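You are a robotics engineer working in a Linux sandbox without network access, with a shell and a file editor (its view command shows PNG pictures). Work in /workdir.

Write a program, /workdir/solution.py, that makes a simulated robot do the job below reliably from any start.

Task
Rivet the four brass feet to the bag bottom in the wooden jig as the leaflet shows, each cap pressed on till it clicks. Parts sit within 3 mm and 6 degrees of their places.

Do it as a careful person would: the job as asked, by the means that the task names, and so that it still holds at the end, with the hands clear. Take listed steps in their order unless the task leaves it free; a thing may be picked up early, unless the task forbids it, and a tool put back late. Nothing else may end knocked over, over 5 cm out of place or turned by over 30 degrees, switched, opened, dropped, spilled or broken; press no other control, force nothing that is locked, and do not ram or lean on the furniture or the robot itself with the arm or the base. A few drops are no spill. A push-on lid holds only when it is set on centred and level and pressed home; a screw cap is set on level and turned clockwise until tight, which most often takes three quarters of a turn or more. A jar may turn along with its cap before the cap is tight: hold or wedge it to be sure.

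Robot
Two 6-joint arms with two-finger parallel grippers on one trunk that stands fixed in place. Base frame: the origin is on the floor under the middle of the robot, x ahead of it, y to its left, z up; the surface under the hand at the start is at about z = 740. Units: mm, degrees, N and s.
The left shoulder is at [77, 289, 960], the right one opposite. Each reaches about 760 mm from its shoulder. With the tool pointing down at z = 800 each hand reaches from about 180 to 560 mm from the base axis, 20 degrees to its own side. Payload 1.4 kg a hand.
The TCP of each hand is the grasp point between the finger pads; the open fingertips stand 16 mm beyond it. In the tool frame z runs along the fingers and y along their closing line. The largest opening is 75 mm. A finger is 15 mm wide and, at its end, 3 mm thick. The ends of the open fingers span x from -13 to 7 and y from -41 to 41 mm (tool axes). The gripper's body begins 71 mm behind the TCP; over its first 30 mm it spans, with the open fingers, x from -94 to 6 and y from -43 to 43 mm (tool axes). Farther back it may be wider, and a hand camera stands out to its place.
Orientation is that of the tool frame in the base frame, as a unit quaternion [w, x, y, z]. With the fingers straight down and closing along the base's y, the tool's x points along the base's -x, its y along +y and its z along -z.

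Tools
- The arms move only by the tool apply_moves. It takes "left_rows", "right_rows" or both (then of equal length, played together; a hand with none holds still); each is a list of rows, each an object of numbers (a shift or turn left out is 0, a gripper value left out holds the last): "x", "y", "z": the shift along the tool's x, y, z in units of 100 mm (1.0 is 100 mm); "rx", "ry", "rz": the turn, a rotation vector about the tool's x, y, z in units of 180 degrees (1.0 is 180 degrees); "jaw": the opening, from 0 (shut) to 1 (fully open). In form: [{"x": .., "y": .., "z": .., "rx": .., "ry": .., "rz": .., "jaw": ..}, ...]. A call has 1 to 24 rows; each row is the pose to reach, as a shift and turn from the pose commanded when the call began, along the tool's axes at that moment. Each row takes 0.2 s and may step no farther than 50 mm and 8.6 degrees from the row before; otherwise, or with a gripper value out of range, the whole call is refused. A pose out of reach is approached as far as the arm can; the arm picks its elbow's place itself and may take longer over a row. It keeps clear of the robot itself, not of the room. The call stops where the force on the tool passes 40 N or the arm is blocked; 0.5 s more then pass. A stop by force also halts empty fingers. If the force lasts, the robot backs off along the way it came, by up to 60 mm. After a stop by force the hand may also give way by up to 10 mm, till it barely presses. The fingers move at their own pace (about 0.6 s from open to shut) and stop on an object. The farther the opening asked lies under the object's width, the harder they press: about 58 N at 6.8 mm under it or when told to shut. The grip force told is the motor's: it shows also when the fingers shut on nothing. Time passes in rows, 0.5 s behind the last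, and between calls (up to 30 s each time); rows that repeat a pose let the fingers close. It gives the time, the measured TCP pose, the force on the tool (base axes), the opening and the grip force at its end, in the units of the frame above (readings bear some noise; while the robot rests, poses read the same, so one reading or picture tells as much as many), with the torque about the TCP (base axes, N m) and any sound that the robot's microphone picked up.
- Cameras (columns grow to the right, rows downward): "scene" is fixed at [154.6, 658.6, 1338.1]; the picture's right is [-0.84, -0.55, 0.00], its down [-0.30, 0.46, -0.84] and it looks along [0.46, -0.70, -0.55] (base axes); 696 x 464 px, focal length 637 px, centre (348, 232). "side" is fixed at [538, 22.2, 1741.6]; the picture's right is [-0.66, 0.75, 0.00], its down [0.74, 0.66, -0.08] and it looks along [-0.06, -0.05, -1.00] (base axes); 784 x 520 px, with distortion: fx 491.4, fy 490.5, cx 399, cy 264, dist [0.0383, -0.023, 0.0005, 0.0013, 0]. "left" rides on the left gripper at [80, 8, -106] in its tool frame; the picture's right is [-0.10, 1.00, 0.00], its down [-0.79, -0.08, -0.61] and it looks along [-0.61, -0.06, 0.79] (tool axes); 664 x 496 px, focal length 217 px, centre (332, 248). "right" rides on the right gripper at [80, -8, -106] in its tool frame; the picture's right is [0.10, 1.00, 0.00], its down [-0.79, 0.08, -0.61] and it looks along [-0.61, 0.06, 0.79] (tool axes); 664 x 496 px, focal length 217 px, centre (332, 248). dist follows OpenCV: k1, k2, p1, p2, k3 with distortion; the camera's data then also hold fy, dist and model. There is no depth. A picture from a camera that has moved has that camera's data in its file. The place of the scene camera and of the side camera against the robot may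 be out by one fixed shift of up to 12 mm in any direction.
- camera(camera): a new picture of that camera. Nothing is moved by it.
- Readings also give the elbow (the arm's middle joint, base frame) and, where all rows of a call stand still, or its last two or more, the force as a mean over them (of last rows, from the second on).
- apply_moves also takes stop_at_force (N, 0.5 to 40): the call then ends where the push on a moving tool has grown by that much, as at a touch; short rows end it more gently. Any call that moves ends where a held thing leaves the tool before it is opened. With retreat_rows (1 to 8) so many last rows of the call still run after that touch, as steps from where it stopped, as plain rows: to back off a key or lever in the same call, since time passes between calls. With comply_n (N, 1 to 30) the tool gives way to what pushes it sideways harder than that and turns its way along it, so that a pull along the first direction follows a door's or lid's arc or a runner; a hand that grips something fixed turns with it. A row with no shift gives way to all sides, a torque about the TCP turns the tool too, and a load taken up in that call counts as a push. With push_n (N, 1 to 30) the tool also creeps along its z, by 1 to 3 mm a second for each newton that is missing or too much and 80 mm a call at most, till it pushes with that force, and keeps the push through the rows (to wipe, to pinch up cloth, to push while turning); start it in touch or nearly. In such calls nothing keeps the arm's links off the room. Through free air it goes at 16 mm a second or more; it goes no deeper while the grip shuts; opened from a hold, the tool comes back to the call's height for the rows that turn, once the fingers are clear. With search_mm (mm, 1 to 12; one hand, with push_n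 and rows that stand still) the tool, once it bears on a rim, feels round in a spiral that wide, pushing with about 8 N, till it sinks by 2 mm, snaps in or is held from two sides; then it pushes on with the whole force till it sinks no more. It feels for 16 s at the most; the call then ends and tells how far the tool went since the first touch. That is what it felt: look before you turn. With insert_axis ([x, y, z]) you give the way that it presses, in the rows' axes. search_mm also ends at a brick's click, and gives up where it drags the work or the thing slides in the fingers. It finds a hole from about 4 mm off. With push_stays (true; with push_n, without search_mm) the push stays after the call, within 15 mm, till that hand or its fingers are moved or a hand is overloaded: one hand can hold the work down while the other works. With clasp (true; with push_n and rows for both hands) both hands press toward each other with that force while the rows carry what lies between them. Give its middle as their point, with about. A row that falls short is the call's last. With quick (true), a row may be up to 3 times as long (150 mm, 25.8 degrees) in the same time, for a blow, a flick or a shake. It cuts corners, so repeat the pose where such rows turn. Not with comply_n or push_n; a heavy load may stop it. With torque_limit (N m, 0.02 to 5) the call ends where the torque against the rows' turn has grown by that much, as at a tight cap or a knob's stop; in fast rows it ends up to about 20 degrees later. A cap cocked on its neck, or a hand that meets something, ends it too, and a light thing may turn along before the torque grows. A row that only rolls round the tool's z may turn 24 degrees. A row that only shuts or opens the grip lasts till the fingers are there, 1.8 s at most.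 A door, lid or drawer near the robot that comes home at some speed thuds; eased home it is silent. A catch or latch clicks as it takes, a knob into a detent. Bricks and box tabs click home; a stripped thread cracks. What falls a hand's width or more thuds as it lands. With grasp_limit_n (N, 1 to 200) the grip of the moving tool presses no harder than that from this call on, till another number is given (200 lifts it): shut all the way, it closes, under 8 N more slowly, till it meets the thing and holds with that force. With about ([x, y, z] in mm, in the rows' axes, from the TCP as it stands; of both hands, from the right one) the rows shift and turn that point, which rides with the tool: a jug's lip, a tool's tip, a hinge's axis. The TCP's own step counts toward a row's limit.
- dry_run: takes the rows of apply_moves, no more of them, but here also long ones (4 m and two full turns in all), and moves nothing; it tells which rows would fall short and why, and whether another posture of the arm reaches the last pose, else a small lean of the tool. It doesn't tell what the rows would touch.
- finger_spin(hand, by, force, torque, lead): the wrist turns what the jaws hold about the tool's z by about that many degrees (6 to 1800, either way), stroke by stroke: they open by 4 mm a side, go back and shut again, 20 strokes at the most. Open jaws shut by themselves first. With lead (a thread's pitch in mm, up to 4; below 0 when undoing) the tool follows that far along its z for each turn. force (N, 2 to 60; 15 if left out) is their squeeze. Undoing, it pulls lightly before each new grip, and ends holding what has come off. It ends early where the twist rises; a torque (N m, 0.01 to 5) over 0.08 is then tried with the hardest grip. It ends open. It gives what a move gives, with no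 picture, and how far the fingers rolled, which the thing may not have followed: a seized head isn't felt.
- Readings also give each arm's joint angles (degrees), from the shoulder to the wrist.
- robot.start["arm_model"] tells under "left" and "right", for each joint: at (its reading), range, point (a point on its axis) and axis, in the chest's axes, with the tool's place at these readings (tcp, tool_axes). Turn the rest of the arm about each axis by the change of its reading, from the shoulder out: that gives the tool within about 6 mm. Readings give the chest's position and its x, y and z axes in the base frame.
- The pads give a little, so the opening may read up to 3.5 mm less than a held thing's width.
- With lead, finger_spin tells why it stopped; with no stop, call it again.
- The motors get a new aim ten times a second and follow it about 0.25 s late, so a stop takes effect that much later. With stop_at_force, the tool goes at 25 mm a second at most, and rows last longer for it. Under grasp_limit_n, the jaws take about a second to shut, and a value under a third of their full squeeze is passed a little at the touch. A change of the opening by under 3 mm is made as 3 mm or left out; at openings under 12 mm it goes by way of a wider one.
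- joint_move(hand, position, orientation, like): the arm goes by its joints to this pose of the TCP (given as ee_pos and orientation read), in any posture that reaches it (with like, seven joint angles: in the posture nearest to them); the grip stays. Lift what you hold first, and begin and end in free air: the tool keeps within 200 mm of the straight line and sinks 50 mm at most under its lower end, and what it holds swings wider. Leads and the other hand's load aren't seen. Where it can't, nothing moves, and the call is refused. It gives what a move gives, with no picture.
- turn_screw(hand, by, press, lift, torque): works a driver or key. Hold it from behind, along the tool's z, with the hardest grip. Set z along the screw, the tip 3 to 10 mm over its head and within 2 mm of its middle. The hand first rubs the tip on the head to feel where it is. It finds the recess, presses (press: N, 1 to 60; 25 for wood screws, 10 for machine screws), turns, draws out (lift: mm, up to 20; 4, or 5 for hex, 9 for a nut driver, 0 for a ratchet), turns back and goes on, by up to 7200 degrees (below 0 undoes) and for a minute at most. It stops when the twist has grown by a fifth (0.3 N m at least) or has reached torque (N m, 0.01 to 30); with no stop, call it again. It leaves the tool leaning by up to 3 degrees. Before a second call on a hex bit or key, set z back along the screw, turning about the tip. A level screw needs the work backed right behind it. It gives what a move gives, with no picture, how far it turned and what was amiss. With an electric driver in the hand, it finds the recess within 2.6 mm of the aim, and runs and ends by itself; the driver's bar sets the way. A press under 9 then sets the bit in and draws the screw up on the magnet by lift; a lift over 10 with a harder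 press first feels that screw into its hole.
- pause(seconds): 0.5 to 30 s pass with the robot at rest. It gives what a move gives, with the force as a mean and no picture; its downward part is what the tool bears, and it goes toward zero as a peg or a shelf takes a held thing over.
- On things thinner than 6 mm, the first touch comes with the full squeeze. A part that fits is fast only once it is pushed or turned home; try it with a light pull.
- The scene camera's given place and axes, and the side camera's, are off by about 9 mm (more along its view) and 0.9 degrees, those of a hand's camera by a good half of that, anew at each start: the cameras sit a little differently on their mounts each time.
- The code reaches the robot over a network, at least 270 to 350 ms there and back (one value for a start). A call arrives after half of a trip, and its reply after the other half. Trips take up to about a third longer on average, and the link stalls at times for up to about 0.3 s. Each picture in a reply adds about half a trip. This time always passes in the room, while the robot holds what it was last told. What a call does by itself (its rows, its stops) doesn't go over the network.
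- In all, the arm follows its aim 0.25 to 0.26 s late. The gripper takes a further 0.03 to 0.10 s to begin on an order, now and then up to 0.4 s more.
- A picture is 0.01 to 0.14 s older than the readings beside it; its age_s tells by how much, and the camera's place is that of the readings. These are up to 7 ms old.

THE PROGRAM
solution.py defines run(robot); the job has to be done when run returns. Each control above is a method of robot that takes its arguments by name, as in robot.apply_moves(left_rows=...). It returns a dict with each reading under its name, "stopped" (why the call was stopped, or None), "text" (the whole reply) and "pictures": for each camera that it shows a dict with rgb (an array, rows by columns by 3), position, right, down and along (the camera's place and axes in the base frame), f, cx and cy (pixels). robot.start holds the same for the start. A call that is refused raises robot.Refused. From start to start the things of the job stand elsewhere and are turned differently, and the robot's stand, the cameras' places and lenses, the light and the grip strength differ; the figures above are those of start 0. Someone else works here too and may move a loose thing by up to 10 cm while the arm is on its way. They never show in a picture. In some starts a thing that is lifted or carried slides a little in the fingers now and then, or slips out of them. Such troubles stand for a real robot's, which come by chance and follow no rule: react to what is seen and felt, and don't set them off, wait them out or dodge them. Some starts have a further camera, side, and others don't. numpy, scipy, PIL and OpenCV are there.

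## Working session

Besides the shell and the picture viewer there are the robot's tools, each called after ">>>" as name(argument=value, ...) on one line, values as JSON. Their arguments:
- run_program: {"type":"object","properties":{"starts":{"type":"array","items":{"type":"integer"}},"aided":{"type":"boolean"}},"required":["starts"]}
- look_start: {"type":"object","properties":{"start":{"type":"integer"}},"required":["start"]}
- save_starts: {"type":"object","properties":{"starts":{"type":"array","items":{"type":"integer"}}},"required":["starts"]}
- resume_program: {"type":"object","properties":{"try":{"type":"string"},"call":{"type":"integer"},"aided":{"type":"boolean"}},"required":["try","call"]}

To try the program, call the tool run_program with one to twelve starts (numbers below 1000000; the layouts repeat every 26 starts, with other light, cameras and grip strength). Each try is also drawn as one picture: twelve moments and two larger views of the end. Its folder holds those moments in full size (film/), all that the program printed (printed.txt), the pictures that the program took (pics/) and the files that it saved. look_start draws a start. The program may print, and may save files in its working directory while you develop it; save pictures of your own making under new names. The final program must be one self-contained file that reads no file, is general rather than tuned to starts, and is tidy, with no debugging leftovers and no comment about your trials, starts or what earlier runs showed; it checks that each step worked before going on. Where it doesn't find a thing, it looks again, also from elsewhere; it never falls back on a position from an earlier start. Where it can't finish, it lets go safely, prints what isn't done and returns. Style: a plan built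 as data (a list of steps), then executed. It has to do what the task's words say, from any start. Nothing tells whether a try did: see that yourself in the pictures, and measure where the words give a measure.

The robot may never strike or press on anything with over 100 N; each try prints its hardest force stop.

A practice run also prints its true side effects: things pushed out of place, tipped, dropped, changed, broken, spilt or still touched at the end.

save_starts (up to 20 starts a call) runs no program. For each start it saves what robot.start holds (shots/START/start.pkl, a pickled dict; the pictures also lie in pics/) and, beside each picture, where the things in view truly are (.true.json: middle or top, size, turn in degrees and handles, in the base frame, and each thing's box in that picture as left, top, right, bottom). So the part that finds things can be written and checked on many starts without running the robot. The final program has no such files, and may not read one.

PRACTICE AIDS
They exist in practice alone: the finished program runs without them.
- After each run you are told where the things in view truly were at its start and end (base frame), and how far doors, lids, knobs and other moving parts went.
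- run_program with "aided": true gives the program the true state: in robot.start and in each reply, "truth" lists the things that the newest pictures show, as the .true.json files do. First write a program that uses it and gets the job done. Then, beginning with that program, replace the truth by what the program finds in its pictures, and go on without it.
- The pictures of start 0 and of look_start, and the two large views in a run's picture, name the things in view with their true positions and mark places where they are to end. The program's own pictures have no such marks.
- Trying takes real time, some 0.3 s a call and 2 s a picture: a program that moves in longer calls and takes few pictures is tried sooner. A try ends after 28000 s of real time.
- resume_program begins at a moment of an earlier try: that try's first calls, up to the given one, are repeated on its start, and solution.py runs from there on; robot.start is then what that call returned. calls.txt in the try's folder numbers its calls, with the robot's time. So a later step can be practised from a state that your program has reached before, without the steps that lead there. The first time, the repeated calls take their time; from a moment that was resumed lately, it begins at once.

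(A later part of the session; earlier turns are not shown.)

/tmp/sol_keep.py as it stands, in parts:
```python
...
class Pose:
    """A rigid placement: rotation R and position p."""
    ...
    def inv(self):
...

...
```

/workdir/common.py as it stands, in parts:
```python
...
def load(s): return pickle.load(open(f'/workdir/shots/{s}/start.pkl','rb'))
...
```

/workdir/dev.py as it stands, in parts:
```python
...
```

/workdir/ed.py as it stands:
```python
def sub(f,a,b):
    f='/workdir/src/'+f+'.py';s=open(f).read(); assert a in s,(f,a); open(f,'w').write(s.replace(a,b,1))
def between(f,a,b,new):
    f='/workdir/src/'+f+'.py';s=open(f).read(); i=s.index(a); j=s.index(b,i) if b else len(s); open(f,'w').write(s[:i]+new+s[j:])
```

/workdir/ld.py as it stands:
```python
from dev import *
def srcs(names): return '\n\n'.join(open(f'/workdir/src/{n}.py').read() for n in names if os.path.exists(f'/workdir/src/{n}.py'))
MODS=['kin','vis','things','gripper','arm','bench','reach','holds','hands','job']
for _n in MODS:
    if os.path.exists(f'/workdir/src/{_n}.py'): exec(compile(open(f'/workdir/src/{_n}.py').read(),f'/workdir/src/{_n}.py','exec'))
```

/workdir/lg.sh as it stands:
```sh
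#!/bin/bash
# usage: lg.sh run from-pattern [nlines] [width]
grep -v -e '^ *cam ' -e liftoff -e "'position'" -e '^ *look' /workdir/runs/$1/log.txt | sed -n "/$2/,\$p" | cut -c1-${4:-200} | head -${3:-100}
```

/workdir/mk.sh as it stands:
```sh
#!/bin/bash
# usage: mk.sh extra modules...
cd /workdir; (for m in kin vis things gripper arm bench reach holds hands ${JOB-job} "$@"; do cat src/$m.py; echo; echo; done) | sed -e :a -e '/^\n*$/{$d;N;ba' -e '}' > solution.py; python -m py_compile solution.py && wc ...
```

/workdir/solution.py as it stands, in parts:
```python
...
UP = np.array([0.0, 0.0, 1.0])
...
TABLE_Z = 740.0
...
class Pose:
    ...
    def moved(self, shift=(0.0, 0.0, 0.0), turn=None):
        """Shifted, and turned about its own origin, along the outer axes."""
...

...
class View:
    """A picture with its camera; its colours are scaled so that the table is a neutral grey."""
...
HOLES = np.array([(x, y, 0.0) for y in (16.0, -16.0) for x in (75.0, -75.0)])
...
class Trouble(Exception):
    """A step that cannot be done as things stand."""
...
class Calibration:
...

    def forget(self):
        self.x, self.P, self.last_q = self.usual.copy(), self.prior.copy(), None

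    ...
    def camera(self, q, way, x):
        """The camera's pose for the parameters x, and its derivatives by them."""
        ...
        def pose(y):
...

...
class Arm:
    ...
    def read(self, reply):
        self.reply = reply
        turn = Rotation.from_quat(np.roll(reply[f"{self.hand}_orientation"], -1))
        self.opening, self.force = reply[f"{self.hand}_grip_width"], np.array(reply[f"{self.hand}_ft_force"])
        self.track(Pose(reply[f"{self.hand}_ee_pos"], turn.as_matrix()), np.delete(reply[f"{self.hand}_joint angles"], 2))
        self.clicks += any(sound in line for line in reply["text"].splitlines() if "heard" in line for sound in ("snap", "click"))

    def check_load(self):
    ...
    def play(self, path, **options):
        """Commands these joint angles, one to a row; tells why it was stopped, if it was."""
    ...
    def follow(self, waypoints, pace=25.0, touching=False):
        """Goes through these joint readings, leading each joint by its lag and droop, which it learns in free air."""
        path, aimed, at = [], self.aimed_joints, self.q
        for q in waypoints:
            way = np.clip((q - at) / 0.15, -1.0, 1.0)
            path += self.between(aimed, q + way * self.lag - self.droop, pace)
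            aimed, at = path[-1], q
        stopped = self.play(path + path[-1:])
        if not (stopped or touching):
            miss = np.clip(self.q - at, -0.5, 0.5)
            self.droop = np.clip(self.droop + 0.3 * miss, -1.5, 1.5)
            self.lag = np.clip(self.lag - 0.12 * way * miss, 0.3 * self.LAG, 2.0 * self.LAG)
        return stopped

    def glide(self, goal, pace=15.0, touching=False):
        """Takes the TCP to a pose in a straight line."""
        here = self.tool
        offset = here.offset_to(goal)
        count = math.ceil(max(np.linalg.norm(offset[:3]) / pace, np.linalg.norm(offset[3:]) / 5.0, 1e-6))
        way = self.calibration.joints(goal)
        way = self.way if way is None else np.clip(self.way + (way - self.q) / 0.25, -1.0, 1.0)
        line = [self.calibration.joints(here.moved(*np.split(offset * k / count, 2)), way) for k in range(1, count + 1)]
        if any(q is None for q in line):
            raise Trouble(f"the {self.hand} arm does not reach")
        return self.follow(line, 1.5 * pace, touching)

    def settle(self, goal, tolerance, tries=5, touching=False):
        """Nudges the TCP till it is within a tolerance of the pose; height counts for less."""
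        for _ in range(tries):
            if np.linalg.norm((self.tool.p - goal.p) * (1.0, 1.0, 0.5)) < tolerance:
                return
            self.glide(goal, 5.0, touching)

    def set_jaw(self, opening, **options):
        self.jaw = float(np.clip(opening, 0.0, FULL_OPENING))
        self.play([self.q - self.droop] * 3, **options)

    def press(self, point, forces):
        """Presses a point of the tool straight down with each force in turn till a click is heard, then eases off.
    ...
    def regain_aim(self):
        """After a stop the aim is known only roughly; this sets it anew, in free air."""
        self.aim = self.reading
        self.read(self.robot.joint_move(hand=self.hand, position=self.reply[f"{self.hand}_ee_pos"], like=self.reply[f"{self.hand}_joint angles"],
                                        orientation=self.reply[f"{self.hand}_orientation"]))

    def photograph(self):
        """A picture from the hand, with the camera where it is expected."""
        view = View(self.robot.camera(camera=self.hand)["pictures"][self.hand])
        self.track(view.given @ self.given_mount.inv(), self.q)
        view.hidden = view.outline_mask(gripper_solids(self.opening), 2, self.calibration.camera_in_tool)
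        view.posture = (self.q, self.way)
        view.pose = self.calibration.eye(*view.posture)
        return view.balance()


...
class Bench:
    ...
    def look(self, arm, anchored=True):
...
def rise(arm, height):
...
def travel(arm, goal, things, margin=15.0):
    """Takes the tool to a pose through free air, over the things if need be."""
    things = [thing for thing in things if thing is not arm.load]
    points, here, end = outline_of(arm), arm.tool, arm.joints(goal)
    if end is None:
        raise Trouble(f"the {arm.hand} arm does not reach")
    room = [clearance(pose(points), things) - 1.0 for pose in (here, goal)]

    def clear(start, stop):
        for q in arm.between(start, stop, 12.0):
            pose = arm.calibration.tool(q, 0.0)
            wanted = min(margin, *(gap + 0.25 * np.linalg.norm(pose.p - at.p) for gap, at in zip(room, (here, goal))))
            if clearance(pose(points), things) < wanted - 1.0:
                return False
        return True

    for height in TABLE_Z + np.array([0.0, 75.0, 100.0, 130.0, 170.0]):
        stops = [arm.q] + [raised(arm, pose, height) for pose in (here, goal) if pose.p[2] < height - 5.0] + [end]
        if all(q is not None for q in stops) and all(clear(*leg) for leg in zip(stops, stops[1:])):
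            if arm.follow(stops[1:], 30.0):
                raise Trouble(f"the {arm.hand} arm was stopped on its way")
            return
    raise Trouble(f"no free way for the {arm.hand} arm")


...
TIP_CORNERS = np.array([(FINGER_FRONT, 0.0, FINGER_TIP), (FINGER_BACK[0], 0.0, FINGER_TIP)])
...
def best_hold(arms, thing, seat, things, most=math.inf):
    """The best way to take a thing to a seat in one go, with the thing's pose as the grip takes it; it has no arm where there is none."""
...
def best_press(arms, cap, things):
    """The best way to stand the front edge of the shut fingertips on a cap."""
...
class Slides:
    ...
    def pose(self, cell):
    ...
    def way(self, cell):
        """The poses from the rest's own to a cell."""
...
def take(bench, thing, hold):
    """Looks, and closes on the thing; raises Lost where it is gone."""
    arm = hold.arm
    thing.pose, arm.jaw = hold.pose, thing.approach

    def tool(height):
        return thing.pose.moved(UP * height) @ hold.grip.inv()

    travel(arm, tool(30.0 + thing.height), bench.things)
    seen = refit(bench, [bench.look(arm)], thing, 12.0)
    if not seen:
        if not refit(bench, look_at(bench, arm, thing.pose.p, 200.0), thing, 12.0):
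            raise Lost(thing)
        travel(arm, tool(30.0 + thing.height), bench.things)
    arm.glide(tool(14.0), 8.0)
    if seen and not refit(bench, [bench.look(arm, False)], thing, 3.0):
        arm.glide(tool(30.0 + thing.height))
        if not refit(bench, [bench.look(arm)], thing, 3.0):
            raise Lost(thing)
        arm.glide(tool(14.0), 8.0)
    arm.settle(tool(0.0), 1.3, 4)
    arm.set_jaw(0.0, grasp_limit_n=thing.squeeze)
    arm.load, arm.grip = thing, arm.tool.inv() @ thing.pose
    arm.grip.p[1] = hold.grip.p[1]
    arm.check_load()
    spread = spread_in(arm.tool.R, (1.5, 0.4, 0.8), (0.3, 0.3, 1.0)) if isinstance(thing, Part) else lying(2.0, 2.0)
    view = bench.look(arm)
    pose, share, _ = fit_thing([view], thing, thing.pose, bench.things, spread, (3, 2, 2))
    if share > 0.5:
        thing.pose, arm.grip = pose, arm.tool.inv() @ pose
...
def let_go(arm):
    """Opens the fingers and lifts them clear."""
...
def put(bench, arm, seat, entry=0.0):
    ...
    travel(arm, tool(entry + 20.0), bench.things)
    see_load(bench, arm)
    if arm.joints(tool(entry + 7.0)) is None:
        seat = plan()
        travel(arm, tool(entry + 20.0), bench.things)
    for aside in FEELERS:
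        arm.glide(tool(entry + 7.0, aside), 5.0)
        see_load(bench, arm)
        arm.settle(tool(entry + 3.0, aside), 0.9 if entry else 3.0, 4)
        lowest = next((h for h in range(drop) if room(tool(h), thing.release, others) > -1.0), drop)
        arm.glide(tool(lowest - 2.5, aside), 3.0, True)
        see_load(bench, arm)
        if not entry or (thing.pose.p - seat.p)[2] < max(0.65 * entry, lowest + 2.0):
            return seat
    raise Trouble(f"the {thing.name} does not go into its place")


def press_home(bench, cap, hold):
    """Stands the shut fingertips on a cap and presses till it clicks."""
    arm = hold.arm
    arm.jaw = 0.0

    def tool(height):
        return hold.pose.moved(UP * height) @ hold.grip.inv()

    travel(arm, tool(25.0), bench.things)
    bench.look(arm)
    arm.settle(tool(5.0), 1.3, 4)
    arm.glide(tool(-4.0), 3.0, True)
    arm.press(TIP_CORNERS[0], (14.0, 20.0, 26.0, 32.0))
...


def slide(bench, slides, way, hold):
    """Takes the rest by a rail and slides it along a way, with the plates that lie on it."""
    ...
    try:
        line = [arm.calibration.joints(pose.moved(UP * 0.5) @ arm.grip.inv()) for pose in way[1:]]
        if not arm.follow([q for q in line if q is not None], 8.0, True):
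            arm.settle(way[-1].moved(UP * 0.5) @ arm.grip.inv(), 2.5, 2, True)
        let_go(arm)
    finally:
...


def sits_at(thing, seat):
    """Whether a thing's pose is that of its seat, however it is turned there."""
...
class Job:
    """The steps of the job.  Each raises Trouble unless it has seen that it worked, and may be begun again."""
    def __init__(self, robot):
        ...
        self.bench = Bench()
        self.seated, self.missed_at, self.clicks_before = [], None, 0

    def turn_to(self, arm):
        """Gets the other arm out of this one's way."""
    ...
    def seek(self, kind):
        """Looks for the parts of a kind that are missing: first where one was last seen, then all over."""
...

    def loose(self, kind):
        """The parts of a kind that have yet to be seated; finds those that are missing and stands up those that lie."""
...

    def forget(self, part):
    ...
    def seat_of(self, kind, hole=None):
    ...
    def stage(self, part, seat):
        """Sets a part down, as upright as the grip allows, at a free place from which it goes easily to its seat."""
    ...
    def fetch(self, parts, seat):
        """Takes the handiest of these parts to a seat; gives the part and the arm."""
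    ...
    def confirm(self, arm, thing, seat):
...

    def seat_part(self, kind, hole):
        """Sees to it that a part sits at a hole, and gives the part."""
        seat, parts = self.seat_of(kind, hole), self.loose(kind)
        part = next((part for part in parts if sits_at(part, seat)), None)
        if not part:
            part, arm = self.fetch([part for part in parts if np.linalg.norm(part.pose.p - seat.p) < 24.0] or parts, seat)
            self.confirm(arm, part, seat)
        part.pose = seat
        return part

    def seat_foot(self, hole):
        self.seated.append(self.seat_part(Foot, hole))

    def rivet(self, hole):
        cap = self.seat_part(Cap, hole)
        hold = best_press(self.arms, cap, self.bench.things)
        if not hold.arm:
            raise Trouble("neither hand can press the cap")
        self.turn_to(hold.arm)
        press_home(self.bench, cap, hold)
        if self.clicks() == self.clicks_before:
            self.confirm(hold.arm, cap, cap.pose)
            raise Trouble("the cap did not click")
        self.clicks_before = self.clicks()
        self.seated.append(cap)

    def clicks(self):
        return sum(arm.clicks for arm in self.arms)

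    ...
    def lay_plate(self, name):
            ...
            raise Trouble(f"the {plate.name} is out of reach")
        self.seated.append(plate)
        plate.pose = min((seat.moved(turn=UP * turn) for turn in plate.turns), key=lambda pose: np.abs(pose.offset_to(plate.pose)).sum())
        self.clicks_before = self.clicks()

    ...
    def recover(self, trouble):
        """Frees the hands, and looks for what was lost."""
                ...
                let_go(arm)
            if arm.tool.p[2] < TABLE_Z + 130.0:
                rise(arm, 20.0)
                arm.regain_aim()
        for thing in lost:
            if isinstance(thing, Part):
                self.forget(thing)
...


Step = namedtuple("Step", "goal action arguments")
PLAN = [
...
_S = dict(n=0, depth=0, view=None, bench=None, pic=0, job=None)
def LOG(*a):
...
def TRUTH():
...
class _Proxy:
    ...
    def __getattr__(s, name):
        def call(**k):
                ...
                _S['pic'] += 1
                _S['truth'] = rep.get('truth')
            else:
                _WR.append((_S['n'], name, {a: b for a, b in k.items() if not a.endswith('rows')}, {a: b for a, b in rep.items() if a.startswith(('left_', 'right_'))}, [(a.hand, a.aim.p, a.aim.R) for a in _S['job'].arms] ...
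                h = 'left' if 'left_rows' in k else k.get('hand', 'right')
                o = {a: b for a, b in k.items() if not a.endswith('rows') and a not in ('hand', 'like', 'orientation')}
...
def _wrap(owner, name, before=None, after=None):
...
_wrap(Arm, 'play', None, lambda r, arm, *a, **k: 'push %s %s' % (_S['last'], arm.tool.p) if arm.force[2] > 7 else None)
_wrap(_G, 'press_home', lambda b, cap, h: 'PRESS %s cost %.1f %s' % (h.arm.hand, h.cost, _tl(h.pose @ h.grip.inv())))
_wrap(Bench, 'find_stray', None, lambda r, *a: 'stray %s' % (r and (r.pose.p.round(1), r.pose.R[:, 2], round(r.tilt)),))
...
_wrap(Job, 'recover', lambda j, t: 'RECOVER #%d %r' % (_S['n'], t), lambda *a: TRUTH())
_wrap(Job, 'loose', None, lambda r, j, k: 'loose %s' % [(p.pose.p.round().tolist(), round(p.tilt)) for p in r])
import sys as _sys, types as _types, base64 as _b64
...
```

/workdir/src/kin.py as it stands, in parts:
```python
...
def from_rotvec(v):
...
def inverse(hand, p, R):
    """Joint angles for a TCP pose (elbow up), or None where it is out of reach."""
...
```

```bash
cd /workdir; for r in "022_start4 290 295 left" "022_start4 331 336 left" "022_start7 285 290 left" "022_start7 331 336 right"; do python t45.py $r | cut -c1-120; done; cat > t47.py <<'P'
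from ld import *
W=pickle.load(open('runs/022_start4/wrench.pkl','rb'));h='right';E=Pose()
for n,name,opt,rep,aims,l,r in W:
    aim=[x for x in aims if x[0]==h][0];A=Pose(aim[1],aim[2])
    P=Pose(rep[h+'_ee_pos'],Rotation.from_quat(np.roll(rep[h+'_orientation'],-1)).as_matrix())
    if name=='joint_move': E=P@A.inv();print('rebase')
    if r:
        A=A@Pose(np.array([r[k] for k in 'xyz'])*100,from_rotvec(np.array([r[k] for k in('rx','ry','rz')])*180))
        B=E@A
        if n<60 or n>290: print(n,(inverse(h,A.p,A.R)-inverse(h,P.p,P.R)).round(2),(inverse(h,B.p,B.R)-inverse(h,P.p,P.R)).round(2))
P
python t47.py | head -50
```

```text
290 apply_moves [477.9 155.  798.8] aim-read [-21.7   8.9 -37.9   2.1   5.4  -0. ] F [ 1.  0. 13.] q [18.7, 47.0, 0.0, 7
291 apply_moves [477.6 155.8 797.7] aim-read [-32.6  12.4 -52.5   3.    7.8  -0. ] F [-0. -1. 20.] q [18.6, 47.0, 0.0, 7
292 apply_moves [477.3 155.6 796.8] aim-read [-44.2  17.  -66.6   3.7   9.8  -0.1] F [-2.  1. 26.] q [18.7, 47.5, 0.0, 7
293 apply_moves [474.  157.4 791.1] aim-read [-53.3  19.9 -75.2   4.3  11.5  -0. ] F [-1.  0. 28.] q [18.7, 48.0, 0.0, 7
294 apply_moves [479.1 155.1 800.9] aim-read [ 0.7 -0.3 -1.2  0.1  0.   0. ] F [-2.  1.  0.] q [18.6, 46.8, 0.0, 79.2, 4
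295 apply_moves [480.3 153.7 830.4] aim-read [ 0.3 -0.2  4.1  0.  -0.3 -0.1] F [ 1. -0. -0.] q [18.7, 44.6, 0.0, 76.1, 4
331 apply_moves [447.2   5.1 799.9] aim-read [-20.2  15.8 -46.1   4.4   5.5  -0.1] F [ 1. -0. 14.] q [36.8, 57.1, 0.0, 6
332 apply_moves [447.2   5.5 798.7] aim-read [-30.3  23.6 -63.8   5.8   7.4   0.1] F [-0. -1. 19.] q [36.8, 57.5, 0.0, 5
333 apply_moves [446.4   7.1 796.5] aim-read [-40.2  30.8 -79.7   7.5   9.3   0.1] F [-1. -0. 26.] q [36.7, 57.7, 0.0, 5
334 apply_moves [444.2   7.9 791.8] aim-read [-49.4  39.2 -92.3   9.   11.    0.2] F [ 0. -1. 30.] q [36.8, 58.4, 0.0, 5
335 apply_moves [447.3   5.8 802.4] aim-read [ 0.5 -2.1 -1.9 -0.2  0.1  0.1] F [-1.  0. -0.] q [36.7, 57.1, 0.0, 59.7, 5
336 apply_moves [446.8   7.6 833.5] aim-read [ 2.  -1.5  1.6 -0.1 -0.2  0. ] F [-1. -0.  0.] q [36.6, 54.7, 0.0, 57.0, 5
285 apply_moves [473.   34.6 802. ] aim-read [-29.9  21.3 -43.8   4.9   7.1   0.2] F [ 2. -1. 12.] q [33.1, 52.0, 0.0, 6
286 apply_moves [472.1  35.1 799.9] aim-read [-44.5  30.3 -60.5   6.7  10.4  -0. ] F [ 0. -1. 17.] q [33.0, 52.1, 0.0, 7
287 apply_moves [469.9  36.2 796.5] aim-read [-58.4  39.1 -74.5   8.9  13.4   0.1] F [ 3. -2. 23.] q [32.9, 52.2, 0.0, 7
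288 apply_moves [468.8  36.4 794.5] aim-read [-74.1  49.2 -88.5  10.7  16.1   0.1] F [ 4. -3. 28.] q [32.9, 52.8, 0.0, 6
289 apply_moves [475.7  35.9 807.3] aim-read [ 0.3 -0.1 -0.2  0.3  0.1 -0.1] F [ 1. -1.  2.] q [32.8, 50.9, 0.0, 70.5, 4
290 apply_moves [474.9  36.3 836.5] aim-read [ 1.4 -0.9  5.2 -0.2 -0.5  0.2] F [-0. -0. -0.] q [32.8, 48.8, 0.0, 67.4, 4
331 apply_moves [445.3 -93.7 799.3] aim-read [-22.5 -11.9 -36.   -3.1   5.   -0. ] F [-1.  1. 13.] q [27.9, 45.4, 0.0, 8
332 apply_moves [444.5 -92.9 798.3] aim-read [-32.5 -18.6 -50.2  -4.4   7.2  -0.1] F [-0.  0. 19.] q [28.1, 45.5, 0.0, 8
333 apply_moves [444.5 -93.5 797.2] aim-read [-43.8 -24.2 -63.6  -5.5   9.5   0. ] F [-2.  0. 25.] q [28.0, 45.7, 0.0, 8
334 apply_moves [441.1 -96.  792.5] aim-read [-52.3 -28.1 -72.7  -6.3  11.1   0.1] F [ 1.  1. 29.] q [28.0, 46.0, 0.0, 8
335 apply_moves [446.1 -92.9 801.7] aim-read [-0.3 -0.1 -0.5 -0.1 -0.1  0.2] F [-1.  0.  1.] q [28.0, 45.1, 0.0, 82.2, 4
336 apply_moves [446.1 -92.9 831.7] aim-read [ 0.2  0.4  2.8  0.2 -0.6 -0. ] F [-0.  0.  0.] q [28.0, 42.9, 0.0, 78.8, 4
20 [ 0.43  0.22  0.17 -0.13  0.23  0.73] [ 0.43  0.22  0.17 -0.13  0.23  0.73]
22 [ 0.22  0.6  -0.5   0.29  0.1   0.35] [ 0.22  0.6  -0.5   0.29  0.1   0.35]
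24 [-0.15  0.06 -0.36  0.23 -0.2  -0.41] [-0.15  0.06 -0.36  0.23 -0.2  -0.41]
26 [ 0.18  0.13 -0.73  0.38  0.27  0.19] [ 0.18  0.13 -0.73  0.38  0.27  0.19]
28 [ 0.28 -0.09 -0.27  0.42  0.27  0.04] [ 0.28 -0.09 -0.27  0.42  0.27  0.04]
30 [-0.5   1.01 -1.22  0.62 -0.08 -0.31] [-0.5   1.01 -1.22  0.62 -0.08 -0.31]
32 [ 0.09  0.63 -0.14 -0.39  0.04  0.07] [ 0.09  0.63 -0.14 -0.39  0.04  0.07]
34 [-0.17  1.08 -1.47  0.98  0.31  0.05] [-0.17  1.08 -1.47  0.98  0.31  0.05]
36 [ 0.1  -0.84  0.73  0.02 -0.07 -0.18] [ 0.1  -0.84  0.73  0.02 -0.07 -0.18]
rebase
297 [ 0.51 -0.89  2.55 -1.56  0.44  0.52] [ 0.17 -0.26  1.29 -1.05  0.25  0.41]
299 [ 0.45 -0.33  1.69 -0.91  0.44  0.27] [ 0.12  0.27  0.47 -0.4   0.25  0.17]
301 [ 0.6  -0.71  2.1  -1.25  0.67  0.44] [ 0.27 -0.12  0.9  -0.75  0.48  0.34]
302 [ 0.51 -1.04  1.24 -0.48  0.38  0.14] [ 0.18 -0.46  0.05  0.01  0.2   0.03]
303 [ 0.4  -1.16  1.63 -0.74 -0.1   0.03] [ 0.07 -0.58  0.44 -0.25 -0.29 -0.07]
304 [ 0.41 -1.41  1.87 -1.01 -0.09  0.19] [ 0.08 -0.83  0.68 -0.52 -0.28  0.09]
305 [ 0.4  -0.62  1.3  -0.67  0.18  0.1 ] [ 0.07 -0.02  0.07 -0.16 -0.01 -0.01]
307 [ 0.42 -1.24  1.3  -0.32  0.19  0.23] [ 0.08 -0.61  0.03  0.2   0.    0.13]
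309 [ 0.72 -0.89  1.07 -0.51  0.51  0.62] [ 0.29 -0.67  0.59 -0.42  0.32  0.41]
311 [ 0.75 -0.06  0.61 -0.24  0.27  0.58] [ 0.32  0.17  0.12 -0.14  0.09  0.37]
313 [ 0.59 -0.04  0.72 -0.27  0.32  0.53] [ 0.16  0.18  0.23 -0.17  0.14  0.32]
314 [ 0.54 -0.52  0.96 -0.5   0.44  0.29] [ 0.11 -0.29  0.46 -0.39  0.25  0.08]
315 [ 0.6  -0.76  0.99 -0.47  0.14  0.28] [ 0.18 -0.54  0.5  -0.37 -0.05  0.07]
316 [ 0.59 -0.06  0.99 -0.5   0.14  0.36] [ 0.17  0.16  0.49 -0.39 -0.04  0.15]
317 [ 0.59  0.36  1.26 -1.13  0.4   0.35] [ 0.17  0.58  0.76 -1.01  0.22  0.14]
319 [ 0.55 -0.47  0.79 -0.38  0.12  0.44] [ 0.12 -0.25  0.3  -0.27 -0.06  0.23]
320 [ 0.62 -0.48  0.29  0.01  0.38  0.34] [ 0.19 -0.25 -0.19  0.1   0.19  0.13]
321 [ 0.24 -0.22  1.08 -0.58  0.35  0.33] [-0.17  0.1   0.36 -0.37  0.2   0.11]
323 [ 0.47 -0.67  0.68 -0.2   0.05 -0.17] [ 0.05 -0.37  0.02  0.04 -0.1  -0.4 ]
325 [ 0.04 -0.76  0.49  0.2   0.24 -0.01] [-0.13 -0.17 -0.02  0.14  0.07 -0.01]
338 [ 0.25  0.41 -0.22 -0.06 -0.1  -0.27] [-0.09  1.01 -1.45  0.46 -0.31 -0.36]
340 [ 0.19 -0.12  0.57 -0.18 -0.01  0.25] [-0.14  0.48 -0.67  0.35 -0.21  0.17]
342 [ 0.25  0.16  0.17  0.2  -0.    0.03] [-0.08  0.75 -1.06  0.73 -0.2  -0.04]
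343 [ 0.28 -0.46  0.9  -0.41  0.09  0.06] [-0.05  0.12 -0.31  0.12 -0.11 -0.02]
345 [ 0.31 -1.08  1.45 -0.75  0.28  0.18] [-0.03 -0.48  0.22 -0.23  0.08  0.1 ]
347 [ 0.3   0.37 -1.05  0.47  0.1   0.19] [-0.12  0.6  -1.64  0.65 -0.09  0.01]
349 [ 0.34  0.46 -0.2  -0.09  0.02  0.13] [-0.07  0.69 -0.81  0.11 -0.16 -0.05]
351 [ 0.42  0.13  0.53 -0.27  0.12  0.12] [ 0.    0.36 -0.08 -0.07 -0.06 -0.07]
352 [ 0.39  0.59  0.53 -0.54  0.16  0.19] [-0.02  0.82 -0.07 -0.34 -0.02  0.01]
354 [ 0.39 -0.23  0.78 -0.45  0.13  0.25] [-0.02 -0.01  0.19 -0.26 -0.05  0.07]
355 [ 0.43 -0.37 -0.16  0.46  0.31  0.1 ] [ 0.02 -0.12 -0.79  0.67  0.13 -0.08]
356 [ 0.54 -0.51  0.37 -0.05  0.28  0.3 ] [ 0.11 -0.4   0.02 -0.05  0.1   0.09]
358 [ 0.36 -0.39  0.48 -0.04  0.37  0.13] [-0.05 -0.12 -0.17  0.24  0.17 -0.05]
360 [ 0.16 -0.62  0.33  0.12  0.42  0.2 ] [-0.01 -0.03 -0.17  0.06  0.24  0.2 ]
```

```bash
cd /workdir; python - <<'P'
from ed import *
sub('arm','''        self.clicks += any(sound in line for line in reply["text"].splitlines() if "heard" in line for sound in ("snap", "click"))
''','''        self.listen(reply)

    def listen(self, reply):
        self.clicks += any(sound in line for line in reply["text"].splitlines() if "heard" in line for sound in ("snap", "click"))
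''')
sub('arm','''        view = View(self.robot.camera(camera=self.hand)["pictures"][self.hand])
''','''        reply = self.robot.camera(camera=self.hand)
        self.listen(reply)
        view = View(reply["pictures"][self.hand])
''')
between('arm','''        stopped = self.play(path + path[-1:])''','''    def glide(''','''        stopped = self.play(path + path[-1:])
        if stopped or np.linalg.norm(self.reading.p - self.aim.p) > 35.0:
            self.aim = self.reading
            raise Trouble(f"the {self.hand} arm did not get where it was sent")
        if not touching:
            miss = np.clip(self.q - at, -0.5, 0.5)
            self.droop = np.clip(self.droop + 0.3 * miss, -1.5, 1.5)
            self.lag = np.clip(self.lag - 0.12 * way * miss, 0.3 * self.LAG, 2.0 * self.LAG)

''')
sub('arm','''        return self.follow(line, 1.5 * pace, touching)''','''        self.follow(line, 1.5 * pace, touching)''')
between('arm','''    def settle(''','''    def set_jaw''','''    def miss(self, goal):
        """How far the TCP is from a pose; height counts for less."""
        return np.linalg.norm((self.tool.p - goal.p) * (1.0, 1.0, 0.5))

    def settle(self, goal, tolerance, tries=4, touching=False):
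        """Nudges the TCP till it is within a tolerance of the pose."""
        for _ in range(tries):
            if self.miss(goal) > tolerance:
                self.glide(goal, 5.0, touching)

''')
sub('arm','''        """After a stop the aim is known only roughly; this sets it anew, in free air."""''','''        """After a stop the aim is known only roughly; this sets it anew, in free air.  The other arm then needs the same."""''')
sub('reach','''            if arm.follow(stops[1:], 30.0):
                raise Trouble(f"the {arm.hand} arm was stopped on its way")
            return
''','''            return arm.follow(stops[1:], 30.0)
''')
sub('hands','''    arm.settle(tool(0.0), 1.3, 4)
''','''    arm.settle(tool(0.0), 1.3)
    if arm.miss(tool(0.0)) > 4.5:
        raise Trouble(f"the fingers do not get to the {thing.name}")
''')
sub('hands','0.9 if entry else 3.0, 4)','0.9 if entry else 3.0)')
between('hands','''    arm = hold.arm
    arm.jaw = 0.0
''','''def slide(''','''    arm = hold.arm
    arm.jaw, clicks = 0.0, arm.clicks

    def tool(height):
        return hold.pose.moved(UP * height) @ hold.grip.inv()

    travel(arm, tool(25.0), bench.things)
    bench.look(arm)
    arm.settle(tool(8.0), 1.3)
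    arm.glide(tool(-3.0), 3.0, True)
    if arm.clicks == clicks:
        arm.press(TIP_CORNERS[0], (14.0, 19.0, 25.0))
    rise(arm, 30.0)


''')
sub('hands','def press_home(bench, cap, hold):','def press_home(bench, hold):')
sub('hands','''        if not arm.follow([q for q in line if q is not None], 8.0, True):
            arm.settle(way[-1].moved(UP * 0.5) @ arm.grip.inv(), 2.5, 2, True)
''','''        arm.follow([q for q in line if q is not None], 8.0, True)
        arm.settle(way[-1].moved(UP * 0.5) @ arm.grip.inv(), 2.5, 2, True)
''')
sub('job','self.seated, self.missed_at, self.clicks_before = [], None, 0','self.missed_at, self.clicks_before = None, 0')
between('job','''    def loose(''','''    def forget(''','''    def standing(self, kind):
        """The parts of a kind that stand; finds those that are missing and stands up those that lie."""
        parts = self.bench.parts(kind)
        for _ in range(4):
            self.seek(kind)
            fallen = next((part for part in parts if not part.upright), None)
            if not fallen:
                break
            self.stage(fallen, self.seat_of(kind))
            self.forget(fallen)
        return [part for part in parts if part.upright]

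''')
between('job','''    def seat_part(''','''    def clicks(''','''    def seat_part(self, kind, hole):
        """Sees to it that a part sits at a hole, and gives the part."""
        seat, parts = self.seat_of(kind, hole), self.standing(kind)
        part = next((part for part in parts if sits_at(part, seat)), None)
        if not part:
            loose = [part for part in parts if not any(sits_at(part, self.seat_of(kind, other)) for other in range(len(HOLES)))]
            if not loose:
                raise Trouble(f"a {kind.name} is missing")
            part, arm = self.fetch([part for part in loose if np.linalg.norm(part.pose.p - seat.p) < 24.0] or loose, seat)
            self.confirm(arm, part, seat)
        part.pose = seat
        return part

    def rivet(self, hole):
        """Pushes a cap onto a post and, unless it has clicked by then, presses it till it does."""
        cap = self.seat_part(Cap, hole)
        if self.clicks() == self.clicks_before:
            hold = best_press(self.arms, cap, self.bench.things)
            if not hold.arm:
                raise Trouble("neither hand can press the cap")
            self.turn_to(hold.arm)
            press_home(self.bench, hold)
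            if self.clicks() == self.clicks_before:
                self.confirm(hold.arm, cap, cap.pose)
                raise Trouble("the cap did not click")
        self.clicks_before = self.clicks()

''')
sub('job','''        self.seated.append(plate)
''','')
sub('job','''            if arm.tool.p[2] < TABLE_Z + 130.0:
                rise(arm, 20.0)
                arm.regain_aim()
''','''            if arm.tool.p[2] < TABLE_Z + 130.0:
                rise(arm, 20.0)
        for arm in self.arms:
            arm.regain_aim()
''')
between('job','''Step = namedtuple''',None,'''Step = namedtuple("Step", "goal action arguments vital", defaults=((), True))
PLAN = [
    Step("find the jig", Job.find_jig),
    Step("find the parts", Job.survey),
    *(Step(f"stand foot {hole + 1} in its pocket", Job.seat_part, (Foot, hole)) for hole in range(len(HOLES))),
    Step("lay the red panel on the feet", Job.lay_plate, ("panel",)),
    Step("lay the stiffener on the panel", Job.lay_plate, ("stiffener",)),
    Step("put the panel rest back", Job.return_rest, vital=False),
    *(Step(f"press cap {hole + 1} on till it clicks", Job.rivet, (hole,), vital=False) for hole in range(len(HOLES))),
    Step("see that the bottom lies flat in the jig", Job.check_work, vital=False),
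    Step("take the hands clear", Job.withdraw),
]
TRIES = 6


def attempt(job, step, troubles):
    """Tries a step, recovering after each trouble; tells whether it got done."""
    for _ in range(TRIES):
        try:
            step.action(job, *step.arguments)
            return True
        except troubles as trouble:
            print(f"{step.goal}: {trouble}")
            try:
                job.recover(trouble)
            except troubles as further:
                print(f"recovering: {further}")
    return False


def run(robot):
    job, troubles, undone = Job(robot), (Trouble, robot.Refused), []
    for step in PLAN:
        blocked = step is not PLAN[-1] and any(earlier.vital for earlier in undone)
        if blocked or not attempt(job, step, troubles):
            undone.append(step)
    print("Not done: " + "; ".join(step.goal for step in undone) if undone else "All four feet are riveted.")
''')
sub('devlog',"lambda b, cap, h: 'PRESS","lambda b, h: 'PRESS")
sub('devlog',"_wrap(Job, 'loose', None, lambda r, j, k: 'loose %s'","_wrap(Job, 'standing', None, lambda r, j, k: 'standing %s'")
sub('devlog',"""                _S['truth'] = rep.get('truth')
""","""                _S['truth'] = rep.get('truth')
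                if 'heard' in rep['text']: LOG('CAMERA #%d' % _S['n'], [x for x in rep['text'].split('\\n') if 'heard' in x])
""")
P
cat > src/probe5.py <<'P'
def _rivet(job, hole):
    cap = job.seat_part(Cap, hole)
    LOG('PROBE clicks', job.clicks(), job.clicks_before)
    hold = best_hold(job.arms, cap, None, job.bench.things)
    arm = hold.arm
    job.turn_to(arm)
    take(job.bench, cap, hold)
    arm.glide(arm.tool.moved(UP * 7.0), 2.0, True)
    job.bench.look(arm); TRUTH()
    arm.glide(arm.tool.moved(-UP * 8.0), 2.0, True)
    let_go(arm)
    job.bench.look(arm); TRUTH()
PLAN[:] = [s._replace(action=_rivet) if s.action is Job.rivet else s for s in PLAN]
P
cat > res.sh <<'P'
#!/bin/bash
# usage: res.sh run call [steps] [extra modules] -> solution.py that resumes from that state
cd /workdir; python - "$@" <<'Q'
import sys,base64
open('src/resume.py','w').write('RESUME = %r\nFIRST_CALL = %s\nSTEPS = %s\n'%(base64.b64encode(open(f'runs/{sys.argv[1]}/state_{sys.argv[2]}.pkl','rb').read()).decode(),sys.argv[2],(sys.argv[3:]or[0])[0]))
Q
./mk.sh devlog resume "${@:4}"
P
./res.sh 022_start4 206 1 probe5
```

```text
2094 solution.py
```

>>> resume_program(try="022_start4", call=206, aided=true)

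```text
start 4: the program ran to its end; ended at 457 s after 40 calls; force stops 0; side effects: none; picture: runs/023_start4/film.png
truly, at the start (base frame, mm): red bottom panel middle [554.0, 69.0, 755.0], turned -89.0 degrees; bottom stiffener middle [641.0, 71.0, 756.0], turned -89.0 degrees; brass bag foot middle [473.0, 235.0, 754.0], turned 170.0 degrees; brass bag foot middle [516.0, 353.0, 754.0], turned 114.0 degrees; brass bag foot middle [459.0, 282.0, 754.0], turned 96.0 degrees; brass bag foot middle [578.0, 252.0, 754.0], turned 105.0 degrees; rivet cap middle [605.0, -72.0, 746.0], turned -73.0 degrees; rivet cap middle [377.0, 43.0, 746.0], turned -159.0 degrees; rivet cap middle [378.0, -46.0, 746.0], turned -171.0 degrees; rivet cap middle [574.0, -119.0, 746.0], turned 102.0 degrees; black cord lock plunger middle [460.0, 437.0, 763.0], turned -90.0 degrees; cord lock spring middle [460.0, 493.0, 755.0], turned -90.0 degrees; teal cord lock plunger middle [520.0, 437.0, 763.0], turned -90.0 degrees; cord lock spring middle [520.0, 493.0, 755.0], turned -90.0 degrees; spring block middle [520.0, 465.0, 746.0], turned -90.0 degrees; red cord lock plunger middle [580.0, 437.0, 763.0], turned -90.0 degrees
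truly, at the end (base frame, mm): red bottom panel middle [460.0, 79.0, 765.0], turned 90.0 degrees; bottom stiffener middle [460.0, 79.0, 769.0], turned -90.0 degrees; brass bag foot middle [477.0, 155.0, 764.0], turned 169.0 degrees; brass bag foot middle [444.0, 5.0, 764.0], turned 71.0 degrees; brass bag foot middle [476.0, 5.0, 764.0], turned 66.0 degrees; brass bag foot middle [444.0, 155.0, 764.0], turned 88.0 degrees; rivet cap middle [605.0, -72.0, 746.0], turned -73.0 degrees; rivet cap middle [476.0, 5.0, 778.0], turned -161.0 degrees; rivet cap middle [378.0, -46.0, 746.0], turned -171.0 degrees; rivet cap middle [574.0, -119.0, 746.0], turned 102.0 degrees; black cord lock plunger middle [460.0, 437.0, 763.0], turned -90.0 degrees; cord lock spring middle [460.0, 493.0, 755.0], turned -90.0 degrees; teal cord lock plunger middle [520.0, 437.0, 763.0], turned -90.0 degrees; cord lock spring middle [520.0, 493.0, 755.0], turned -90.0 degrees; spring block middle [520.0, 465.0, 746.0], turned -90.0 degrees; red cord lock plunger middle [580.0, 437.0, 763.0], turned -90.0 degrees
All four feet are riveted.
calls 246 cpu 5
```

```bash
cd /workdir; ./lg.sh 023_start4 'PUT' 40 420 | grep -v 'fit cap'
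```

```text
 PUT cap at [477.5   4.3 771.2]
    load at [476.2   2.6 797.2] tilt 0.1 grip [ 0.87 -0.06 20.6 ]
  glide #221 t416 F[-0.  0.  0.] w15.0 g41 to [473.9   6.5 806.4] err [ 1.39 -1.49 -0.75 -0.09 -0.15 -0.09]
    load at [479.4   2.6 785.1] tilt 0.1 grip [ 0.87 -0.06 20.6 ]
  glide #223 t418 F[ 0.  1. -0.] w15.0 g41 to [473.9   6.5 802.4] err [ 0.28 -1.33 -0.72 -0.37 -0.18  0.03]
  glide #224 t420 F[-1.  2.  1.] w15.0 g40 to [473.9   6.5 802.4] err [-0.63 -0.25 -0.31 -0.06  0.06  0.04]
  glide #225 t422 F[-0.  1.  3.] w15.0 g41 to [473.9   6.5 788.9] err [ 0.28 -1.28  3.77 -0.23 -0.11  0.05]
    load at [478.3   3.  772.6] tilt 0.3 grip [ 0.87 -0.06 20.6 ]
 CALL #227 t424 F[-0.  0.  1.] w24.0 g0 {} ['heard: snap'] [474.1, 7.4, 790.1]
 confirm
 CONFIRMED cap [-0.1  -0.44  2.76] tilt 0.2
 PROBE clicks 1 0
 TAKE left cap at [478.   4. 771.] cost 1.1 lean15 roll0 yaw-31 grip [ 2.5  0.  19.6] q [35. 59. 60. 46. 90.  3.]
  glide #235 t439 F[-1. -1.  0.] w30.0 g0 to [477.2   4.2 804.8] err [ 0.46 -0.3  -1.18 -0.01 -0.04 -0.18]
  glide #237 t441 F[-0.  0.  1.] w30.0 g0 to [477.    3.9 790.8] err [-0.   -0.21  0.4  -0.12 -0.   -0.14]
  CALL #238 t442 F[-0.  1. -0.] w15.0 g40 {'grasp_limit_n': 40.0} [] [477.6, 4.6, 788.9]
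 glide #240 t445 F[-0.  1. -1.] w15.0 g39 to [478.    3.2 798.5] err [ 0.73  0.02 -1.48  0.15  0.19  0.01]
 TRUTH [('tom panel', [460.0, 79.0, 769.0], 90.0, 2), ('stiffener', [460.0, 81.0, 772.0], -90.0, 2), (' bag foot', [477.0, 155.0, 764.0], 169.0, 0), (' bag foot', [444.0, 5.0, 764.0], 71.0, 0), (' bag foot', [476.0, 5.0, 769.0], 66.0, 0), (' bag foot', [444.0, 155.0, 764.0], 88.0, 0), ('rivet cap', [605.0, -72.0, 746.0], -73.0, 0), ('rivet cap', [476.0, 5.0, 784.0], -161.0, 0), ('rivet cap', [378.0, -46.0, 746.0], -1
 glide #242 t448 F[ 1. -1.  2.] w15.0 g40 to [479.2   3.2 788.6] err [-0.64  0.37  2.9   0.19  0.22 -0.03]
 TRUTH [('tom panel', [460.0, 79.0, 765.0], 90.0, 0), ('stiffener', [460.0, 79.0, 769.0], -90.0, 0), (' bag foot', [477.0, 155.0, 764.0], 169.0, 0), (' bag foot', [444.0, 5.0, 764.0], 71.0, 0), (' bag foot', [476.0, 5.0, 764.0], 66.0, 0), (' bag foot', [444.0, 155.0, 764.0], 88.0, 0), ('rivet cap', [605.0, -72.0, 746.0], -73.0, 0), ('rivet cap', [476.0, 5.0, 778.0], -161.0, 0), ('rivet cap', [378.0, -46.0, 746.0], -1
== take the hands clear #245
TRUTH [('tom panel', [460.0, 79.0, 765.0], 90.0, 0), ('stiffener', [460.0, 79.0, 769.0], -90.0, 0), (' bag foot', [477.0, 155.0, 764.0], 169.0, 0), (' bag foot', [444.0, 5.0, 764.0], 71.0, 0), (' bag foot', [476.0, 5.0, 764.0], 66.0, 0), (' bag foot', [444.0, 155.0, 764.0], 88.0, 0), ('rivet cap', [605.0, -72.0, 746.0], -73.0, 0), ('rivet cap', [476.0, 5.0, 778.0], -161.0, 0), ('rivet cap', [378.0, -46.0, 746.0], -17
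```

```bash
cd /workdir; ./mk.sh devlog
```

```text
2074 solution.py
```

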